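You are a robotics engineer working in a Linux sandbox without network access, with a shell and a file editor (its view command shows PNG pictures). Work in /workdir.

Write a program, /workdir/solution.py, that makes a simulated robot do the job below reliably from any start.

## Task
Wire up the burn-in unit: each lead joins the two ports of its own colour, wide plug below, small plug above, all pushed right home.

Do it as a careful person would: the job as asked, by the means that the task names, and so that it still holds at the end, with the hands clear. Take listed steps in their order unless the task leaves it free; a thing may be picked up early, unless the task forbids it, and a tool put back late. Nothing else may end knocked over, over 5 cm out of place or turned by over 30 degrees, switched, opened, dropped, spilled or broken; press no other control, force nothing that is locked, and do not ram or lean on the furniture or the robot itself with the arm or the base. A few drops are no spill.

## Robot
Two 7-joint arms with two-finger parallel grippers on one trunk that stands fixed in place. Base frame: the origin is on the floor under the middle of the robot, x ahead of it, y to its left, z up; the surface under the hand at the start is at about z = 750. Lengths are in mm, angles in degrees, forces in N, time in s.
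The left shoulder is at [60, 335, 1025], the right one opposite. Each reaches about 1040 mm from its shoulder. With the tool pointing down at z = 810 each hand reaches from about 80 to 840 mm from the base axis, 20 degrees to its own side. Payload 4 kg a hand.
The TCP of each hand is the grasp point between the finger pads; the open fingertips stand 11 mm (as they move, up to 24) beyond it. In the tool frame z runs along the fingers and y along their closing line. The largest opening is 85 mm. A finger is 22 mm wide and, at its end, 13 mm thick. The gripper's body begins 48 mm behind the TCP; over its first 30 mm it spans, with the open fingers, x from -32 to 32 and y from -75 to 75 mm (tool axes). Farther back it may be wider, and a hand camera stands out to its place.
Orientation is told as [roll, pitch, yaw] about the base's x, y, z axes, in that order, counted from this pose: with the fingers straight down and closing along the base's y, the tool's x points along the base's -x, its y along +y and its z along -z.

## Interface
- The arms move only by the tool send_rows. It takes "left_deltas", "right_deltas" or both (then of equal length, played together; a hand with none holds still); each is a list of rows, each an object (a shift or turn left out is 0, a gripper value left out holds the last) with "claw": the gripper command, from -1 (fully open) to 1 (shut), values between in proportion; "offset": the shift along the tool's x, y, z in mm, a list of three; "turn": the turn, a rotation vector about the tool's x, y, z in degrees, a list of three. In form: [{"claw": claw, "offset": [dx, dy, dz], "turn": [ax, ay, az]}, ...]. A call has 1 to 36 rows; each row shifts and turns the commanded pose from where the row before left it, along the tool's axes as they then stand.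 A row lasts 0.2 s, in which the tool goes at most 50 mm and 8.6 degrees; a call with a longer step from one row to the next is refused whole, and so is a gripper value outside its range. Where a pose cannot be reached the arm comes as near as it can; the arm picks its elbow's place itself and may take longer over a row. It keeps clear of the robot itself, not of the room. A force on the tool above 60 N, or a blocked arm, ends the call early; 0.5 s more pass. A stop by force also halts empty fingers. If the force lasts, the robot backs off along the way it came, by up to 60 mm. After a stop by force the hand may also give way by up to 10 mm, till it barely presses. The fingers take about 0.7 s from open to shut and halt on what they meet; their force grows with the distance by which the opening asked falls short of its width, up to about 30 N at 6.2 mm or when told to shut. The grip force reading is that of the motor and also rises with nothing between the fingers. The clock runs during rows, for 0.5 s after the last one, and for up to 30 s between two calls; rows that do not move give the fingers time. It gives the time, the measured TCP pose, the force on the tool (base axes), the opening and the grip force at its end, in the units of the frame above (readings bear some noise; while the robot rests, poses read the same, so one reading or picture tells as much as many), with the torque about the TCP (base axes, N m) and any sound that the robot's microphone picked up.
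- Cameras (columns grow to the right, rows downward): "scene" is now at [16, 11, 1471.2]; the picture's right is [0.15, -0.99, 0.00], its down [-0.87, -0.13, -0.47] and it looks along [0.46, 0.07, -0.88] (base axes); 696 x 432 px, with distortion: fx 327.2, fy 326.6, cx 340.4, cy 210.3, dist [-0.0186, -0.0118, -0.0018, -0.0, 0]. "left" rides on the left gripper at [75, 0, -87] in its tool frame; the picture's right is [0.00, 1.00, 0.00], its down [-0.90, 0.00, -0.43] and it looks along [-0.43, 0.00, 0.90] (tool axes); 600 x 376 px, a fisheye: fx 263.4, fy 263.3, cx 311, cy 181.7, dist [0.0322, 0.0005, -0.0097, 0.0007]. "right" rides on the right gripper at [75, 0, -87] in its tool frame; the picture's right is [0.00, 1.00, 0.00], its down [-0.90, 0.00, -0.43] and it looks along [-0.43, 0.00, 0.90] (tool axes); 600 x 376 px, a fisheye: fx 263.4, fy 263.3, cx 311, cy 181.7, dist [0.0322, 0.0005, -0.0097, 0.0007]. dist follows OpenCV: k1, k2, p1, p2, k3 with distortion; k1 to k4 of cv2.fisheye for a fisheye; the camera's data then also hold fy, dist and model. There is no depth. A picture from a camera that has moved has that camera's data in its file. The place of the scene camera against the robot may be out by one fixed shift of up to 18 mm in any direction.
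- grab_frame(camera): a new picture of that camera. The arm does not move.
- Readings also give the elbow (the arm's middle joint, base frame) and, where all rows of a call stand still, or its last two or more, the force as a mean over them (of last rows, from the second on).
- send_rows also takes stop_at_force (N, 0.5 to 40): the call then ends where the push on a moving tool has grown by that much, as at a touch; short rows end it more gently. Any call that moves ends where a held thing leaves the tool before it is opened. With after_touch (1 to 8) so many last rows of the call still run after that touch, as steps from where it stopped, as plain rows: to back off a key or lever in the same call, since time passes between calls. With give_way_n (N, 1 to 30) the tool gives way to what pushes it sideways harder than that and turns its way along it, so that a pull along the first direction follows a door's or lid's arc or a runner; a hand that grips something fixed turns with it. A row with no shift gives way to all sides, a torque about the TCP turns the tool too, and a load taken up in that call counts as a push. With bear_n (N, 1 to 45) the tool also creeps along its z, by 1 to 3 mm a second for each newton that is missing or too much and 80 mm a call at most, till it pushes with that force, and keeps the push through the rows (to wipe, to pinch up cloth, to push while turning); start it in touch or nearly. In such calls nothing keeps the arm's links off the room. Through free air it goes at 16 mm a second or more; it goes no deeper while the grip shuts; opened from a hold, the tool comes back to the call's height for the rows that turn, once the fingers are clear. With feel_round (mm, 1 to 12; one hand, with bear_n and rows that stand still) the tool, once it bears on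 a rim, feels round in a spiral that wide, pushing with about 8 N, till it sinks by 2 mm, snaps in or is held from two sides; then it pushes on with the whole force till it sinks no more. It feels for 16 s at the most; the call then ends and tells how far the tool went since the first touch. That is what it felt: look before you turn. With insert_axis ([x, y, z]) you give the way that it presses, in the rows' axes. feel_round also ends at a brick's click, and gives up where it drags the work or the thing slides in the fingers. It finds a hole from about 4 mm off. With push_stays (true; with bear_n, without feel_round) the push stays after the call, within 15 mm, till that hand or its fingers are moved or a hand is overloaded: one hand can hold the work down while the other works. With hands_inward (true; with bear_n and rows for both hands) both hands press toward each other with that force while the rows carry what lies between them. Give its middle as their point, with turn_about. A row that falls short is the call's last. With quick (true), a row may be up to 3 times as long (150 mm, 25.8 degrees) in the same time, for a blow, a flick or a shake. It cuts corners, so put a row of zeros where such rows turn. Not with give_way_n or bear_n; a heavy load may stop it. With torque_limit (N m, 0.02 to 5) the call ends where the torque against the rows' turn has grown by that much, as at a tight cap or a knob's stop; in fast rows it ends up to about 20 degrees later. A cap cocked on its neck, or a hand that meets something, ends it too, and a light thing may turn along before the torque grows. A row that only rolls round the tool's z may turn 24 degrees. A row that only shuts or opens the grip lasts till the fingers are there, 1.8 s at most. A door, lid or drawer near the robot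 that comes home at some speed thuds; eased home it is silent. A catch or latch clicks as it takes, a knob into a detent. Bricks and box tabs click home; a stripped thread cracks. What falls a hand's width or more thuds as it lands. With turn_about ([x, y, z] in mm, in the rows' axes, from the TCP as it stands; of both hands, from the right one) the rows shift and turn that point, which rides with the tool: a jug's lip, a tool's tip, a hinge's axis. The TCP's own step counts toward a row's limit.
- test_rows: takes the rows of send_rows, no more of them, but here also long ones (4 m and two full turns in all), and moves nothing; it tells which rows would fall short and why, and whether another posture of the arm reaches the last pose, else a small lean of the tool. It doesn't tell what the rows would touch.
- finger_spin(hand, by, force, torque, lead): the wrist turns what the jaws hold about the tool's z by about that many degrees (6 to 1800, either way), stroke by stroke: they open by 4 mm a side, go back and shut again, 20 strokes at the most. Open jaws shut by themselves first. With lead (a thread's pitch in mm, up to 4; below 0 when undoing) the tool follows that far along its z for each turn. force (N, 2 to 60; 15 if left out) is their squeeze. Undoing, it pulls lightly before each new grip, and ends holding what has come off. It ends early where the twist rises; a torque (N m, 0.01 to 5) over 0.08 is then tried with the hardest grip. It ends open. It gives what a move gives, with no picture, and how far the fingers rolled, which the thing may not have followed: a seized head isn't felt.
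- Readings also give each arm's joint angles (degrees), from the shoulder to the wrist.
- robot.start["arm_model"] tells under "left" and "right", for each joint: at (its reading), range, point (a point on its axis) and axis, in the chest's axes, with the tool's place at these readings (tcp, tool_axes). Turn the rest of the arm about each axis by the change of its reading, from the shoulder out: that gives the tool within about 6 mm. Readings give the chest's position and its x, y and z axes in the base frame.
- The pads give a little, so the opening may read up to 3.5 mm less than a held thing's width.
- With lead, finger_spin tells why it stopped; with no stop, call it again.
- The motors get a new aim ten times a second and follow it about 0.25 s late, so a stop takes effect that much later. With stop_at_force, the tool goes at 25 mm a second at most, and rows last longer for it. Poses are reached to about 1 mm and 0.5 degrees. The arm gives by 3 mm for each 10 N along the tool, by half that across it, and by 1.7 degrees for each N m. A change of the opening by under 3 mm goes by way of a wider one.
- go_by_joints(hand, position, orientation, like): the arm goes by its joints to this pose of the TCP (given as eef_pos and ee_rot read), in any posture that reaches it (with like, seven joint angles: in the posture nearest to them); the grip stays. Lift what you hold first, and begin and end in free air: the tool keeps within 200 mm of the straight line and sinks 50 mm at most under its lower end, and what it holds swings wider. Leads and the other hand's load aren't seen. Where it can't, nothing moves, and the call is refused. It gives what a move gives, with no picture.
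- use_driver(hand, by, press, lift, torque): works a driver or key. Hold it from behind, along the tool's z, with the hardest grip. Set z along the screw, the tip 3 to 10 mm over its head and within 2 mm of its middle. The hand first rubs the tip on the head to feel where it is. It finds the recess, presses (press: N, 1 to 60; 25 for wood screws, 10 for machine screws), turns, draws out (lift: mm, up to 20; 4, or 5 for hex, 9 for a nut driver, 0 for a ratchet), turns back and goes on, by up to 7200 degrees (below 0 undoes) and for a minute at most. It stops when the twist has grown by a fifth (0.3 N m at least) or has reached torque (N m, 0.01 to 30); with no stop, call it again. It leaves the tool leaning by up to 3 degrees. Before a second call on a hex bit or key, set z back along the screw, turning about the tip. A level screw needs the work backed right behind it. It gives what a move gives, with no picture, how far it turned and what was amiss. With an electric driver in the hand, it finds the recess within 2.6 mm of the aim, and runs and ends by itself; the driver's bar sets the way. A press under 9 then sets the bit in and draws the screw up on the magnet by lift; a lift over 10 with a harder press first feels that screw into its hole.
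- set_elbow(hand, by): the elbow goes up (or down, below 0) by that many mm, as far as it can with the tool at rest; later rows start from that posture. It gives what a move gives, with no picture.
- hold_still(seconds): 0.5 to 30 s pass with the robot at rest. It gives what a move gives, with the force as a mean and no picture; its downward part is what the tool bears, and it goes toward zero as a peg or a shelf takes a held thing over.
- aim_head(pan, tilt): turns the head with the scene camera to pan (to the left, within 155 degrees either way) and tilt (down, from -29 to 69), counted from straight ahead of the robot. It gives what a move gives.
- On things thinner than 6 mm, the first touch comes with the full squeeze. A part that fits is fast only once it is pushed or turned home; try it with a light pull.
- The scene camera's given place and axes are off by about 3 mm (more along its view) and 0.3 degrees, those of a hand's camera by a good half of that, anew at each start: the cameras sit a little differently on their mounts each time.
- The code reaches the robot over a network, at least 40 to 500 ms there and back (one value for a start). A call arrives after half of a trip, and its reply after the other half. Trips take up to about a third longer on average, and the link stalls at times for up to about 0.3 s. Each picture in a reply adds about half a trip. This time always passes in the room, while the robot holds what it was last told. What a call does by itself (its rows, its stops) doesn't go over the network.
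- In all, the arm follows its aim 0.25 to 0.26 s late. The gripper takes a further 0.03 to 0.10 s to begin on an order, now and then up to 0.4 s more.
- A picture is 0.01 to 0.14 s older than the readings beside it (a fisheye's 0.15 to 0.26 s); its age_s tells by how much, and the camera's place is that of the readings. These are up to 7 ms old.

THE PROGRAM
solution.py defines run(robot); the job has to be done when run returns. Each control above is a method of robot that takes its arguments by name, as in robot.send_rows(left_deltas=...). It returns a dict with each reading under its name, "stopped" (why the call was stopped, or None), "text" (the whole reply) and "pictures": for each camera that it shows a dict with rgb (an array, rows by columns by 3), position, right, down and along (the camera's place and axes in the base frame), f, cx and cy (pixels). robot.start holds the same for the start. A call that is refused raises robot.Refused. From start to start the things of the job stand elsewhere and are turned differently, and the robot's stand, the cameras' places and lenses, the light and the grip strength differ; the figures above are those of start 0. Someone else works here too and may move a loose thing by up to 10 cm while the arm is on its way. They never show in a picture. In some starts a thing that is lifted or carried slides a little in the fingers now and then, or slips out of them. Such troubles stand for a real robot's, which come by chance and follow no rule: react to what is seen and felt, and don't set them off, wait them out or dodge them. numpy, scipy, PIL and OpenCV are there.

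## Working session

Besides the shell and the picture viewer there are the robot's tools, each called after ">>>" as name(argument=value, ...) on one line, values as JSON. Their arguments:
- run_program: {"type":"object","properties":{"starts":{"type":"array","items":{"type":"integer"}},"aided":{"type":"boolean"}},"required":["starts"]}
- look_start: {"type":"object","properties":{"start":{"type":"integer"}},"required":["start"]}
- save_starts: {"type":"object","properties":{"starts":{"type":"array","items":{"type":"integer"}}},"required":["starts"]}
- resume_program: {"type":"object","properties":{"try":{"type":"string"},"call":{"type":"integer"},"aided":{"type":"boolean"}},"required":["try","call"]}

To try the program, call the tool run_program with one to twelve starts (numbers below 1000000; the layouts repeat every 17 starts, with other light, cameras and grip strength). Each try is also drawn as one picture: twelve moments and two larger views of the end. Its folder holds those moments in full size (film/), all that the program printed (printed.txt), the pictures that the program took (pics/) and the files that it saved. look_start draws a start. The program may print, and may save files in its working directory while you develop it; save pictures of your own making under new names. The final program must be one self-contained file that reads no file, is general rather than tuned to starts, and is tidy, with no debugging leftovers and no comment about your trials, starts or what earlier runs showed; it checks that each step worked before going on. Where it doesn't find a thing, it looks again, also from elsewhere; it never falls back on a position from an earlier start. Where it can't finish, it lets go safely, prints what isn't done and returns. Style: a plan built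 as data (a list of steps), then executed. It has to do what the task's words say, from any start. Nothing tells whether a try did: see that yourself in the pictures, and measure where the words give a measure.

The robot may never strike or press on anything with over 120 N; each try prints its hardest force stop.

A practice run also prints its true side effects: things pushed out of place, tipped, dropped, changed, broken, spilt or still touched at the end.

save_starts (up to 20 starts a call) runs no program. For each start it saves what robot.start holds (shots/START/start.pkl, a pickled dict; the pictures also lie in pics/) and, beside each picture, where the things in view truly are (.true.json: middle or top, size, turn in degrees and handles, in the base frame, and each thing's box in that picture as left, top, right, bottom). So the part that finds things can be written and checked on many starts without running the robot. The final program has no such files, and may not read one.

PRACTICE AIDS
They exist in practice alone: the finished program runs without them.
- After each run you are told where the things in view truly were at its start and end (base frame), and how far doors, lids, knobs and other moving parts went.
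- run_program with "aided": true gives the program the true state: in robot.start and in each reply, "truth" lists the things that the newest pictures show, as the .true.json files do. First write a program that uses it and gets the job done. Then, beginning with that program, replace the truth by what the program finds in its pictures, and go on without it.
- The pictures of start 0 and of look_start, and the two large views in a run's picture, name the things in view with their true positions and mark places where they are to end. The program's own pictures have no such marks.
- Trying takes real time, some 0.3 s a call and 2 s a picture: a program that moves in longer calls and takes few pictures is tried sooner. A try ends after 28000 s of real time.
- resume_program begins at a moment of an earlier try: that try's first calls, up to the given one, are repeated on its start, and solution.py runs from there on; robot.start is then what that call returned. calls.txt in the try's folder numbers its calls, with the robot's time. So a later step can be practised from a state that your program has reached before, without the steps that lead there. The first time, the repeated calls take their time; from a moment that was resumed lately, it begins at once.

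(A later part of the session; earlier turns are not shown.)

```bash
cd /workdir; cat dev/p6_job.py
```

```text
# ---------------------------------------------------------------- the job

ATTEMPTS, PASSES, ROUNDS = 6, 3, 3
LOOK_HEIGHT, CARRY_HEIGHT = 135.0, 120.0
CLOSE_VIEWS = ((45.0, 38.0, LOOK_HEIGHT), (45.0, -38.0, LOOK_HEIGHT), (-15.0, 0.0, LOOK_HEIGHT))
WIDE_VIEWS = ((80.0, 38.0, 185.0), (80.0, -38.0, 185.0), (20.0, 0.0, 185.0))
LOOPS_X, WAITING_X = -140.0, -168.0  # how far out the plugged leads hang, and where the others wait
LANES = np.linspace(-305.0, 325.0, 8)
CHECK_STATIONS = (-210.0, -70.0, 70.0, 210.0)
SKIM = 12.0  # fingers raised by this much clear what lies on the table
TOUCH, SNAG, PUSH = 6.0, 5.0, 22.0


def other_kind(kind):
    return next(other for other in BODY if other != kind)


@dataclass
class Sighting:
    """A plug as a hand has seen it, with what lies around it and the run of its cable."""
    hand: Hand
    plug: Plug
    chart: Chart
    cable: np.ndarray


class Job:
    """What is known of the scene, and the steps that the plan is made of."""

    def __init__(self, robot):
        self.robot = robot
        self.hands = [Hand(robot, "left"), Hand(robot, "right")]
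        self.unit = None
        self.last_seen = {}  # the foremost loose plug of each lead that hasn't been moved since
        self.row = []  # the colours of the leads from right to left
        self.drawn_back = set()
        self.seated = set()
        self.checked = set()

    def use(self, hand):
        for other in self.hands:
            if other is not hand:
                other.park()
        return hand

    def hand_over(self, point, hand=None):
        """Bring a hand high over the point: the one on that side, unless another is named."""
        hand = self.use(hand or self.hands[int(point[1] < 0)])
        if hand.parked or np.linalg.norm((hand.position - point)[:2]) > 330.0 or abs(heading(-hand.axes[:, 0])) > 60.0:
            hand.travel(at_height(point, 230.0), self.unit.yaw)
        return hand

    def look(self, hand, place, offsets):
        """Views from these offsets of a place in the unit's frame."""
        return [hand.look_from(self.unit.point([place[0] + dx, place[1] + dy, z]), tool_pose(self.unit.yaw))
                for dx, dy, z in offsets]

    def home(self, colour, kind):
        """The plug as it sits when it is right home."""
        centre = self.unit.port(colour, kind) - (BODY[kind][0] / 2 - 1.0) * self.unit.inward
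        return Plug(colour, kind, centre, turn(self.unit.yaw))

    # -- getting to know the scene

    def spot_unit(self):
        for hand in self.hands:
            hand.park()
        for pan, tilt in ((0, 58), (0, 48), (15, 55), (-15, 55)):
            self.robot.aim_head(pan=pan, tilt=tilt)
            self.robot.hold_still(seconds=0.5)
            self.unit = find_unit(View(self.robot.grab_frame(camera="scene")["pictures"]["scene"]))
            if self.unit is not None:
                return True
        return False

    def survey_unit(self):
        stations = [(-10, 160, 185, 0, -25), (-20, 190, 170, 50, -20), (-20, 110, 170, -50, -20),
                    (-45, 90, 105, 0, -25), (-45, 210, 105, 0, -25), (-70, 140, 110, 0, 0)]
        albums = [[], []]
        for back in (0.0, 25.0, -15.0):
            for hand, album in zip(self.hands, albums):
                self.hand_over(self.unit.point([-90.0, 170.0 * hand.side, 0.0]), hand)
                album[:0] = [hand.look_from(self.unit.point([x - back, y * hand.side, z]),
                                            tool_pose(self.unit.yaw + yaw * hand.side, pitch)).picture
                             for x, y, z, yaw, pitch in stations]
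            rough = [find_unit(View(album[0]), self.unit) or self.unit for album in albums]
            fit = measure_unit(albums, Unit(np.mean([u.origin for u in rough], 0), np.mean([u.yaw for u in rough])))
            if fit is not None:
                self.unit, (self.hands[0].fix, self.hands[1].fix) = fit
                self.unit.slots = read_port_colours([View(picture, hand.fix) for hand, album in zip(self.hands, albums)
                                                     for picture in album], self.unit)
                return True
        return False

    def survey_leads(self):
        """Look along the table for each lead's foremost plug."""
        if len(self.last_seen) == len(NAMES):
            return
        sightings = {colour: [] for colour in NAMES}
        stations = np.linspace(-330.0, 310.0, 5)
        for y in stations if self.hands[0].parked else stations[::-1]:
            views = self.look(self.hand_over(self.unit.point([-75.0, y, 0.0])), (-75.0, y), [(0.0, 0.0, 215.0)])
            for colour in NAMES:
                sightings[colour] += self.spot(views, colour, (-250, 100), (y - 115, y + 115), [5])
        for colour, plugs in sightings.items():
            if plugs:
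                best = max(plug.score for plug in plugs)
                self.last_seen[colour] = max((plug for plug in plugs if plug.score > 0.7 * best),
                                             key=lambda plug: plug.centre @ self.unit.inward)
        self.row = self.row or sorted(NAMES, key=lambda colour: self.unit.local(
            self.last_seen.get(colour, self.home(colour, "wide")).point([-70.0, 0.0, 0.0]))[1])

    def order_leads(self):
        """The order in which the fewest plugged leads hang where another one is yet to be picked up."""
        ports = np.array([[PORT_Y[self.unit.slots[colour, kind]] for kind in BODY] for colour in self.row])
        pickups = 0.7 * LANES + 0.3 * ports[:, 0] - 20.0
        covers = np.exp(-((ports.mean(1)[:, None] - pickups) / 70.0) ** 2) + 0.2 * (ports[:, 1:] == ports[:, 0])
        orders = np.array(list(permutations(range(len(self.row)))))
        costs = np.triu(covers[orders[:, :, None], orders[:, None, :]], 1).sum((1, 2))
        costs += 0.02 * np.abs(np.diff(LANES[orders] > 0)).sum(1)
        return [self.row[i] for i in orders[costs.argmin()]]

    # -- finding a plug

    def spot(self, views, colour, xs, ys, heights):
        """Rough poses of loose plugs on the mat, leaving out the unit and the plugs that sit in it."""
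        place = grid(np.arange(*xs, 2.0), np.arange(*ys, 2.0), [0.0])[:, :, 0]
        area, view = self.unit.point(place), views[-1]
        x, y, _ = np.moveaxis(place, -1, 0)
        allowed = ((x < -6.0) | (np.abs(y) > UNIT_HALF_WIDTH + 6.0)) & (y > AREA_Y[0] - 20.0) & (y < AREA_Y[1])
        allowed &= cv2.blur(view.sample(view.classes == BARE, area, 1.0), (25, 25)) > 0.3
        homes = [self.home(*key).centre for key in self.seated if key[0] == colour]
        for home in homes * (len(views) == 1):
            allowed &= np.linalg.norm(view.project(area + heights[0] * UP) - view.project(home), axis=2) > 12.0
        return [plug for plug in spot_plugs(views, colour, area, allowed, heights)
                if all(np.linalg.norm(plug.centre - home) > 15.0 for home in homes)]

    def guesses(self, colour):
        """Where a loose plug of the colour may lie: where it was seen, then what shows from place to place."""
        seated = [self.home(*key) for key in self.seated if key[0] == colour]
        lane = LANES[self.row.index(colour)]
        first = 0.5 * (lane + self.unit.local(seated[0].centre)[1]) if seated else lane
        if colour in self.last_seen:
            yield self.last_seen[colour]
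        others = sorted(np.arange(-330.0, 331.0, 165.0), key=lambda y: abs(y - first))
        for x, y in [(-80.0, first)] + [(x, y) for x in (-150.0, -40.0) for y in others]:
            views = self.look(self.hand_over(self.unit.point([x, y, 0.0])), (x, y), [(0.0, 0.0, 230.0)])
            yield from self.spot(views, colour, (-300, 100), (y - 230, y + 230), [5])[:6]

    def examine(self, hand, guess, offsets):
        """Three views of a place, and the plugs of the guess's colour that they show there."""
        x, y, _ = self.unit.local(guess.centre)
        middle = guess.point([-85.0, 0.0, 0.0]) if offsets is WIDE_VIEWS else guess.centre
        views = self.look(hand, self.unit.local(middle), offsets)
        guesses = self.spot(views, guess.colour, (x - 60, x + 60), (y - 70, y + 70), [5, 12, 20, 30, 42])
        plugs = []
        while guesses and len(plugs) < 3:
            first = guesses[0]
            same = [g for g in guesses if np.linalg.norm(g.centre - first.centre) < 16.0]
            guesses = [g for g in guesses if np.linalg.norm(g.centre - first.centre) >= 16.0]
            plugs.append(fit_plug([g for g in same if g.score > first.score - 0.25][:4], views))
        return views, [lay_flat(plug) for plug in plugs if plug is not None and plug.score > 0.4]

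    def find_plug(self, colour, kind=None):
        """A close look at one plug of a lead or, with no kind named, a wider one at its foremost plug."""
        examined = []
        for guess in self.guesses(colour):
            if any(np.linalg.norm(guess.centre - point) < 35.0 for point in examined):
                continue
            examined.append(guess.centre)
            goal = self.unit.port(colour, kind) if kind else guess.centre
            hand = self.hand_over(guess.centre, self.hands[int(guess.centre[1] + goal[1] < 0)])
            views, plugs = self.examine(hand, guess, CLOSE_VIEWS if kind else WIDE_VIEWS)
            plugs = sorted((plug for plug in plugs if kind in (None, plug.kind)), key=lambda plug: -plug.score)
            if plugs:
                plug = plugs[0] if kind else max(plugs[:2], key=lambda plug: plug.centre @ self.unit.inward)
                chart = Chart(views, self.unit, plug.point([-40.0, 0.0, 0.0]), 150.0)
                return Sighting(hand, plug, chart, chart.trace(plug, 110.0 if kind else 160.0))
        return None

    # -- handling a plug

    def choose_grip(self, sighting, grips, tried=()):
        """The cheapest grip that a hand can reach, passing over ways that have just failed."""
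        port = self.home(sighting.plug.colour, sighting.plug.kind).centre + 21.0 * UP
        ruled_out = set()
        for grip in sorted(grips, key=lambda grip: grip.cost + sum(0.5 * (np.linalg.norm(grip.landing - spot) < 6.0)
                                                                   for spot in tried)):
            way = grip.behind, round(heading(grip.axes[:, 0]) / 10.0)
            if way in ruled_out or not is_clear(grip, self.unit, self.seated):
                continue
            poses = [(at_height(grip.landing, LOOK_HEIGHT), grip.axes), (grip.position, grip.axes)]
            poses += [poses[0], (port, tool_pose(self.unit.yaw))] if grip.for_plugging else [grip.goal]
            for hand in sorted(self.hands, key=lambda hand: hand is not sighting.hand):
                if hand.can_reach(*poses):
                    return hand, grip
            ruled_out.add(way)
        return None

    def take_hold(self, hand, plug, grip):
        """Come down on the grip and shut the fingers; None, with the hand empty and clear, if it did not take."""
        self.last_seen.pop(plug.colour, None)
        self.checked.clear()
        hover = grip.landing + SKIM * UP
        self.hand_over(hover, hand)
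        hand.move((at_height(hover, max(LOOK_HEIGHT, hover[2] - TABLE_Z + 40.0)), grip.axes), opening=grip.opening, rest=2)
        if self.seated:
            hand.move((hover, grip.axes), step=5.0, stop_at_force=TOUCH)
        else:
            hand.move((hover + 10.0 * UP, grip.axes), step=20.0)
        if not hand.stopped:
            hand.settle(hover, grip.axes)
            hand.move((grip.landing, grip.axes), step=3.0, stop_at_force=TOUCH)
        if np.linalg.norm(hand.position - grip.landing) < 3.5:
            hand.move((grip.position, grip.axes), step=4.0, stop_at_force=SNAG)
        if np.linalg.norm(hand.position - grip.position) < 3.5:
            hand.set_opening(0.0)
            if 0.5 < hand.width < BODY[plug.kind][1] + 5.0:
                return Hold(plug, grip, hand.position, hand.axes)
        self.let_go(hand, grip.opening)
        return None

    def carry(self, hand, *poses, step=12.0):
        """Move what the hand holds; once there are plugged leads, stop where it snags on one."""
        if self.seated:
            return hand.move(*poses, step=5.0, stop_at_force=SNAG)
        return hand.move(*poses, step=step)

    def let_go(self, hand, opening):
        hand.set_opening(opening)
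        hand.shift(-25.0 * hand.axes[:, 2], step=12.0)
        hand.rise(TABLE_Z + LOOK_HEIGHT, step=20.0)

    def put_down(self, hand, hold):
        """Take what the hand holds to the grip's goal, as low as it is, so that the lead trails on the table."""
        position, axes = hold.grip.goal
        lift = max(hand.position[2], position[2] + SKIM) - position[2]
        raised = at_height(hand.position, position[2] + lift - TABLE_Z)
        if not (hand.can_reach(hold.grip.goal) and self.carry(hand, (raised, hand.aim[1]), (position + lift * UP, axes))):
            position, axes = at_height(hand.position, position[2] - TABLE_Z + 3.0), hand.axes
        hand.move((position, axes), step=4.0, stop_at_force=TOUCH)
        self.let_go(hand, hold.grip.opening)

    def side_step(self, colour, kind):
        """The way round a cable that hangs from the port above."""
        slot = self.unit.slots[colour, kind]
        taken = [self.unit.slots[key] for key in self.seated if key[1] == "small"]
        if kind == "small" or slot not in taken:
            return np.zeros(3)
        side = max((1, -1), key=lambda side: (slot - side not in taken, side * PORT_Y[slot]))
        return 35.0 * side * turn(self.unit.yaw)[:, 1]

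    def push_home(self, hand, hold):
        """Carry the plug over the other leads to its port and push it in; else take it back out."""
        plug, inward = hold.plug, self.unit.inward
        axes = tool_pose(self.unit.yaw, hold.lean)
        mouth = self.unit.port(plug.colour, plug.kind) - axes @ hold.tip
        entry = mouth - 14.0 * inward + self.side_step(plug.colour, plug.kind)
        height = CARRY_HEIGHT + hold.tip[2]
        drawn = hand.position - 10.0 * turn(plug.yaw)[:, 0] + 4.0 * UP

        def holding():
            return abs(hand.width - BODY[plug.kind][1]) < 1.2

        if not (holding() and self.carry(hand, (drawn, hold.axes), (at_height(drawn, height), hold.axes))
                and holding() and self.carry(hand, (at_height(entry, height), axes))):
            return False
        hand.sounds = ""
        if holding() and self.carry(hand, (entry, axes), (mouth - 6.0 * inward, axes)):
            hand.settle(mouth - 6.0 * inward, axes)
            if holding():
                hand.move((mouth + 34.0 * inward, axes), step=2.0, stop_at_force=PUSH)
            if "snap" not in hand.sounds and holding():
                hand.send([{}, {}], bear_n=PUSH, feel_round=5.0, insert_axis=(inward @ hand.axes).tolist())
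            if "snap" in hand.sounds:
                return True
            hand.shift(-20.0 * inward, step=5.0)
        self.carry(hand, (at_height(hand.position, height), axes))
        return False

    # -- the steps of the plan

    def draw_back(self, colour):
        """Drag a lead by its cable into its lane, out of the way of where the plugged leads will hang."""
        lane = LANES[self.row.index(colour)]
        if colour in self.last_seen:
            x, y, _ = self.unit.local(self.last_seen[colour].centre)
            if x < LOOPS_X and (colour in self.drawn_back or abs(y - lane) < 35.0):
                return
        sighting = self.find_plug(colour)
        if sighting is None:
            return
        plug, chart, cable = sighting.plug, sighting.chart, sighting.cable
        spot = self.unit.point([WAITING_X, lane + (20.0 if plug.kind == "wide" else -20.0), 0.0])
        grips = cable_grips(chart, plug, cable) + body_grips(chart, plug, cable)
        for grip in grips:
            grip.cost += abs(grip.behind - 140.0) / 70.0 + 1.7 * grip.for_plugging
            grip.for_plugging = False
            set_goal(grip, chart, plug, spot, self.unit.yaw)
        choice = self.choose_grip(sighting, grips)
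        hold = choice and self.take_hold(choice[0], plug, choice[1])
        if hold:
            self.put_down(choice[0], hold)
            self.drawn_back.add(colour)

    def clear_spot(self, plug):
        """Where, and how turned, to lay a plug that can't be plugged in from where it lies."""
        y, yaw = self.unit.local(plug.centre)[1], wrap(plug.yaw - self.unit.yaw)
        anchor = plug.colour, other_kind(plug.kind)
        if anchor not in self.seated:
            return self.unit.point([WAITING_X, np.clip(y, LANES[0], LANES[-1]), 0.0]), self.unit.yaw
        port = PORT_Y[self.unit.slots[anchor]]
        return self.unit.point([LOOPS_X - 10.0, np.clip(y, port - 110.0, port + 110.0), 0.0]), self.unit.yaw + np.clip(yaw, -90.0, 90.0)

    def connect(self, colour, kind):
        """Find a plug, take it and push it home; one that lies badly is first moved to a better place."""
        tried = []
        for _ in range(ATTEMPTS):
            if (colour, kind) in self.seated or (kind == "small" and (colour, "wide") not in self.seated):
                return
            sighting = self.find_plug(colour, kind)
            if sighting is None:
                return
            plug, chart, cable = sighting.plug, sighting.chart, sighting.cable
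            grips = body_grips(chart, plug, cable) + cable_grips(chart, plug, cable)
            for grip in grips:
                grip.cost += (1.7 + grip.behind / 150.0) * (grip.behind > 20.0)
                set_goal(grip, chart, plug, *self.clear_spot(plug))
            choice = self.choose_grip(sighting, grips, tried)
            if choice is None:
                return
            hand, grip = choice
            tried.append(grip.landing)
            hold = self.take_hold(hand, plug, grip)
            if hold and grip.for_plugging and self.push_home(hand, hold):
                self.let_go(hand, BODY[kind][1] + 10.0)
                self.seated.add((colour, kind))
            elif hold:
                self.put_down(hand, hold)

    def press_again(self, hand, home, out):
        """Take a plug that has worked loose in its port and push it home."""
        axes, opening = tool_pose(self.unit.yaw), BODY[home.kind][1] + 14.0
        position = home.point([-8.0 - out, 0.0, 0.0]) + (TIP_BEYOND_TCP - 4.0) * UP
        hand.move((at_height(position, 165.0), axes), opening=opening, rest=2)
        if hand.move((position + SKIM * UP, axes), step=5.0, stop_at_force=TOUCH):
            hand.settle(position + SKIM * UP, axes)
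            if hand.move((position, axes), step=3.0, stop_at_force=TOUCH):
                hand.set_opening(0.0)
                hand.move((position + (out + 12.0) * self.unit.inward, axes), step=2.0, stop_at_force=PUSH)
        self.let_go(hand, opening)
        hand.rise(TABLE_Z + 165.0, step=20.0)

    def check_ports(self, station):
        """Look from above at the ports near a station: press home what stands out, and note what is missing."""
        keys = [key for key, slot in self.unit.slots.items() if abs(PORT_Y[slot] - station) < 70.0]
        if self.checked.issuperset(self.seated.intersection(keys)):
            return
        hand = self.hand_over(self.unit.point([-60.0, station, 0.0]))
        for last in (False, False, True):
            hand.rise(TABLE_Z + 160.0)
            views = self.look(hand, (65.0, station), [(0.0, -35.0, 160.0), (0.0, 35.0, 160.0)])
            seats = {key: measure_seat(views, self.home(*key)) for key in keys}
            self.seated = self.seated.difference(keys) | {key for key in keys if seats[key] is not None}
            loose = [key for key in keys if seats[key] is not None and (seats[key][0] > 1.4 or abs(seats[key][1]) > 2.0)]
            self.checked.update(self.seated.intersection(keys).difference(loose))
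            if last or not loose:
                return
            for key in loose:
                self.press_again(hand, self.home(*key), max(seats[key][0], 0.0))


def build_plan(job):
    """The steps, each a method of the job with its arguments; a step with nothing left to do does nothing."""
    outside_in = job.row[:4] + job.row[:3:-1]
    clearing = [(job.draw_back, colour) for colour in outside_in] + [(job.survey_leads,)]
    wiring = [(job.connect, colour, kind) for colour in job.order_leads() for kind in BODY]
    checking = [(job.check_ports, station) for station in CHECK_STATIONS]
    return PASSES * clearing + ROUNDS * (wiring + checking)


def run(robot):
    job = Job(robot)
    if not (job.spot_unit() and job.survey_unit()):
        print("Not done: the unit was not found, so no lead is plugged in.")
        return
    job.survey_leads()
    for action, *arguments in build_plan(job):
        action(*arguments)
    for hand in job.hands:
        hand.park()
    missing = [f"{colour} {kind}" for colour in NAMES for kind in BODY if (colour, kind) not in job.checked]
    print("Not done: these plugs are not right home: " + ", ".join(missing) if missing else "All leads are plugged in.")
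```

```bash
cd /workdir; cat dev/p4_grip.py dev/p5_hand.py
```

```text
# ---------------------------------------------------------------- the grips

FINGER_LENGTH, FINGER_THICKNESS, TIP_BEYOND_TCP = 22.0, 13.0, 24.0
HAND_POINTS = np.concatenate([  # fingers, knuckles, body and camera, in the tool frame
    grid(xs, ys, zs).reshape(-1, 3) for xs, ys, zs in (
        ([-11, 0, 11], [-26, -13, 13, 26], [24, 10, -5]), ([-16, 0, 16], [-50, -30, 30, 50], [-20, -35]),
        ([-32, 0, 32], [-68, -35, 0, 35, 68], [-48, -65]), ([55, 80, 100], [-25, 0, 25], [-68, -90]))])


@dataclass
class Grip:
    """The fingers come down at the landing, slide along the lead to the position and shut there."""
    landing: np.ndarray
    position: np.ndarray
    axes: np.ndarray
    opening: float
    behind: float  # how far along the lead it is behind the plug's middle
    cost: float
    for_plugging: bool = False
    goal: tuple = None  # the pose of the hand that lays the plug down elsewhere


@dataclass
class Hold:
    """A plug in the fingers, with the pose that the hand had when they shut."""
    plug: Plug
    grip: Grip
    position: np.ndarray
    axes: np.ndarray

    @property
    def tip(self):
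        """The plug's tip in the tool frame; the fingers have centred it."""
        reach = BODY[self.plug.kind][0] / 2 + SHELL[self.plug.kind][0]
        return (self.plug.point([reach, 0.0, 0.0]) - self.position) @ self.axes * [1.0, 0.0, 1.0]

    @property
    def lean(self):
        """The pitch of the tool that makes the plug level."""
        forward = self.plug.axes[:, 0] @ self.axes
        return -float(np.degrees(np.arctan2(forward[2], -forward[0])))


def near_cable(points, cable):
    return np.linalg.norm(points[:, None, :2] - cable[:, :2], axis=2).min(1) < 4.6


def plan_grips(chart, others, middle, frame, size, behind, slides):
    """The ways to shut the fingers on a thing of this width and height, priced by what else they would meet."""
    width, height = size
    thin = height <= CABLE
    near = others & (np.linalg.norm((chart.points - middle)[:, :2], axis=1) < 75.0)
    u, v, level = ((chart.points[near] - middle) @ frame + [0.0, 0.0, height / 2]).T
    v = np.abs(v)
    bulky = chart.bulky[near] & (level > -2.0) & (level < 22.0)
    lying = ~bulky & (level > -3.0) & (level < 5.0)
    raised = ~bulky & (level >= 5.0)
    dip = FINGER_LENGTH / 2 * abs(frame[2, 0])

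    def area(things, start, end, inner, outer):
        along = np.abs(u - (start + end) / 2) < abs(end - start) / 2 + FINGER_LENGTH / 2 + 1.0
        return (things & along & (v >= inner) & (v <= outer)).sum() * CELL ** 2 / 100.0

    grips = []
    for opening in width + np.array([7.0, 13.0, 22.0]):
        inner, outer = opening / 2 - 1.0, opening / 2 + FINGER_THICKNESS + 1.0
        for slide in slides:
            under = area(lying, slide, slide, 0.0 if thin else width / 2, outer)
            cost = (0.012 * abs(opening - width - (13.0 if thin else 7.0))
                    + (3.0 * under if thin else 0.3 * min(under, 1.0))
                    + 0.5 * area(raised, slide, slide, inner, outer)
                    + 0.15 * area(raised & (level > 40.0), slide, slide, outer, 50.0)
                    + 6.0 * area(bulky, slide, slide, width / 2 + 1.0, outer)
                    + 2.0 * area(raised & (level < 45.0), slide, slide, 0.0, inner))
            if slide:
                cost += (0.25 + 0.008 * abs(slide) + 0.1 * area(lying | raised, slide, 0.0, width / 2, outer)
                         + 0.6 * area(bulky, slide, 0.0, width / 2 + 1.0, outer))
            tips = middle + (-6.0 if thin else 1.0 - height / 2) * frame[:, 2]
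            floor = 0.4 if thin else CABLE + 0.5 if under > 0.08 else 1.0
            tips[2] = max(tips[2], TABLE_Z + dip + floor)
            position = tips + TIP_BEYOND_TCP * frame[:, 2]
            grips += [Grip(position + slide * frame[:, 0], position, frame @ tool_pose(yaw), opening, behind, cost)
                      for yaw in (0.0, 180.0)]
    return grips


def body_grips(chart, plug, cable):
    """Grips on the plug's body; those on its rear, with the camera behind, serve to plug it in."""
    length, width, height = BODY[plug.kind]
    on_edge = abs(plug.roll) > 45.0
    size = (height, width) if on_edge else (width, height)
    pitch = float(np.clip(plug.pitch, -35.0, 35.0)) if abs(plug.pitch) > 7.0 else 0.0
    frame = turn(plug.yaw, pitch)
    u, v, h = ((chart.points - plug.centre) @ turn(plug.yaw, plug.pitch)).T
    own = chart.colours == NAMES.index(plug.colour)
    grey = (chart.colours >= NAMES.index("white")) & ((h < size[1] / 2 + 2.0) | chart.bulky)
    on_plug = (np.abs(v) < size[0] / 2 + 3.0) & (u > -length / 2 - RELIEF_LENGTH) & (u < length / 2 + 12.0)
    on_cable = (np.abs(v) < size[0] / 2 + 2.5) & near_cable(chart.points, cable[:14])
    others = ~((on_plug | on_cable) & (own | grey))
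    slides = [0.0] if pitch else np.arange(-42.0, 42.1, 6.0)
    grips = []
    for behind, price in ((4.0, 0.0), (9.0, 0.25), (13.0, 0.6), (-8.0, 0.0), (-14.0, 0.2)):
        for grip in plan_grips(chart, others, plug.centre - behind * frame[:, 0], frame, size, behind, slides):
            grip.for_plugging = behind > 0 and grip.axes[:, 0] @ frame[:, 0] < 0 and not on_edge
            grip.cost += price + (0.0 if grip.for_plugging else 1.7)
            grips.append(grip)
    return grips


def cable_grips(chart, plug, cable):
    """Grips on the plug's cable, all along it."""
    grips = []
    for k in range(4, len(cable) - 3, 2):
        others = ~near_cable(chart.points, cable[max(k - 7, 0):k + 8])
        frame = turn(heading(cable[k - 3] - cable[k + 3]))
        behind = BODY[plug.kind][0] / 2 + k * STRIDE
        grips += plan_grips(chart, others, cable[k - 2:k + 3].mean(0), frame, (CABLE, CABLE), behind, [0.0])
    return grips


def is_clear(grip, unit, seated):
    """Whether the hand keeps off the unit, the plugs that sit in it and what lies beyond the leads' area."""
    points = unit.local(np.concatenate([point + HAND_POINTS @ grip.axes.T for point in (grip.landing, grip.position)]))
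    x, y, z = points.T
    if ((y < AREA_Y[0]) & (z < 40.0)).any():
        return False
    if any(((x > front - 3) & (z < top + 4) & (np.abs(y) < UNIT_HALF_WIDTH + 5)).any() for front, top in UNIT_TIERS):
        return False
    offsets = [points - unit.local(unit.port(*key)) + [17.0, 0.0, 0.0] for key in seated]
    return not any(((np.abs(offset[:, :2]) < [20.0, 13.0]).all(1) & (offset[:, 2] < 11.0)).any() for offset in offsets)


def set_goal(grip, chart, plug, spot, yaw):
    """Give the grip its pose for laying the plug on the spot, and the price of what hangs in the way there."""
    trailing = plug.point([40.0, 0.0, 0.0]) - grip.position
    swing = turn(yaw - heading(trailing))
    axes = tool_pose(heading(-swing @ grip.axes[:, 0]))
    position = at_height(spot + swing @ (grip.position - plug.centre), TIP_BEYOND_TCP + 2.5)
    grip.goal = position, axes
    if not grip.for_plugging:
        way = np.linspace(grip.position, position, 12)
        hanging = chart.points[(chart.points[:, 2] > TABLE_Z + 12.0) & (chart.colours != NAMES.index(plug.colour))]
        swept = np.linalg.norm(hanging[:, None, :2] - way[:, :2], axis=2).min(1, initial=99.0) < 18.0
        grip.cost += min(0.5 * swept.sum() * CELL ** 2 / 100.0, 1.5)
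    grip.cost += 0.3 * (abs(heading(-grip.axes[:, 0])) > 100.0) + 0.3 * (abs(heading(-axes[:, 0])) > 100.0)


# ---------------------------------------------------------------- the hands

POSTURE = [-35.0, 42.0, -70.0, 105.0, -135.0, -65.0, -60.0]  # elbow out, the wrist free to turn either way
TRAVEL_Z = TABLE_Z + 230.0
WIDE_OPEN = 85.0


class Hand:
    """One arm with its gripper and camera."""

    def __init__(self, robot, name):
        self.robot, self.name = robot, name
        self.side = 1.0 if name == "left" else -1.0
        self.fix = np.zeros(6)
        self.sounds = ""
        self.parked = False
        self.note(robot.start)

    def note(self, reply, target=None):
        """Take in a reply, and keep track of the pose that the arm is being told to hold."""
        self.stopped = reply["stopped"]
        self.position = np.array(reply[self.name + "_eef_pos"], float)
        self.axes = tool_pose(*reply[self.name + "_ee_rot"][::-1])
        self.width = reply[self.name + "_width"]
        self.force = np.array(reply.get(self.name + "_mean force", reply[self.name + "_force"]), float)
        self.sounds += " ".join(line for line in reply["text"].splitlines() if line.startswith("heard"))
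        self.aim = self.position, self.axes
        if target is not None and not self.stopped:
            miss = self.position - target[0]
            twist = Rotation.from_matrix(self.axes @ target[1].T).as_rotvec()
            if np.linalg.norm(self.force) > 3.5:
                self.aim = target
            elif np.linalg.norm(miss) < 8.0 and np.linalg.norm(twist) < 0.05:
                self.aim = target[0] + 0.5 * miss, Rotation.from_rotvec(0.5 * twist).as_matrix() @ target[1]

    def rows(self, poses, step, swing=8.0):
        rows, (position, axes) = [], self.aim
        for to_position, to_axes in poses:
            shift = to_position - position
            twist = Rotation.from_matrix(axes.T @ to_axes).as_rotvec(degrees=True)
            count = int(np.ceil(max(1, np.linalg.norm(shift) / step, np.linalg.norm(twist) / swing)))
            for i in range(count):
                now = axes @ Rotation.from_rotvec(twist * i / count, degrees=True).as_matrix()
                rows.append({"offset": (shift @ now / count).tolist(), "turn": (twist / count).tolist()})
            position, axes = to_position, to_axes
        return rows

    def send(self, rows, target=None, **options):
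        for first in range(0, len(rows), 36):
            reply = self.robot.send_rows(**{self.name + "_deltas": rows[first:first + 36]}, **options)
            self.note(reply, target if first + 36 >= len(rows) else None)
            if self.stopped:
                return False
        return True

    def move(self, *poses, step=40.0, opening=None, rest=0, **options):
        """Go through the poses, each (position, axes); False if the move was stopped."""
        rows = self.rows(poses, step) + [{} for _ in range(rest)]
        if opening is not None:
            rows[0]["claw"] = 1.0 - opening / 42.5
        return self.send(rows, poses[-1], **options)

    def settle(self, position, axes):
        """Come to rest closely on a pose that the hand has about reached."""
        for _ in range(3):
            if np.linalg.norm(self.position - position) < 0.9:
                break
            self.move((position, axes))

    def shift(self, offset, **options):
        return self.move((self.aim[0] + offset, self.aim[1]), **options)

    def rise(self, z, **options):
        return self.aim[0][2] >= z or self.shift((z - self.aim[0][2]) * UP, **options)

    def can_reach(self, *poses):
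        rows = self.rows(poses, 1000.0, 90.0)
        return "every row is in reach" in self.robot.test_rows(**{self.name + "_deltas": rows})["text"]

    def travel(self, position, yaw=0.0):
        """Go high over the table to the position, in a posture with the elbow out."""
        self.rise(TRAVEL_Z - 20.0)
        self.parked = False
        try:
            self.note(self.robot.go_by_joints(hand=self.name, position=[float(v) for v in position],
                                              orientation=[0.0, 0.0, float(yaw)], like=POSTURE))
        except self.robot.Refused:
            self.move((position, tool_pose(yaw)))

    def park(self):
        if not self.parked:
            self.travel(np.array([340.0, 490.0 * self.side, TRAVEL_Z + 60.0]))
            self.parked = True

    def set_opening(self, opening):
        self.send([{"claw": 1.0 - opening / 42.5}], self.aim)

    def look(self):
        return View(self.robot.grab_frame(camera=self.name)["pictures"][self.name], self.fix)

    def look_from(self, position, axes):
        self.move((position, axes), opening=WIDE_OPEN, rest=2)
        return self.look()
```

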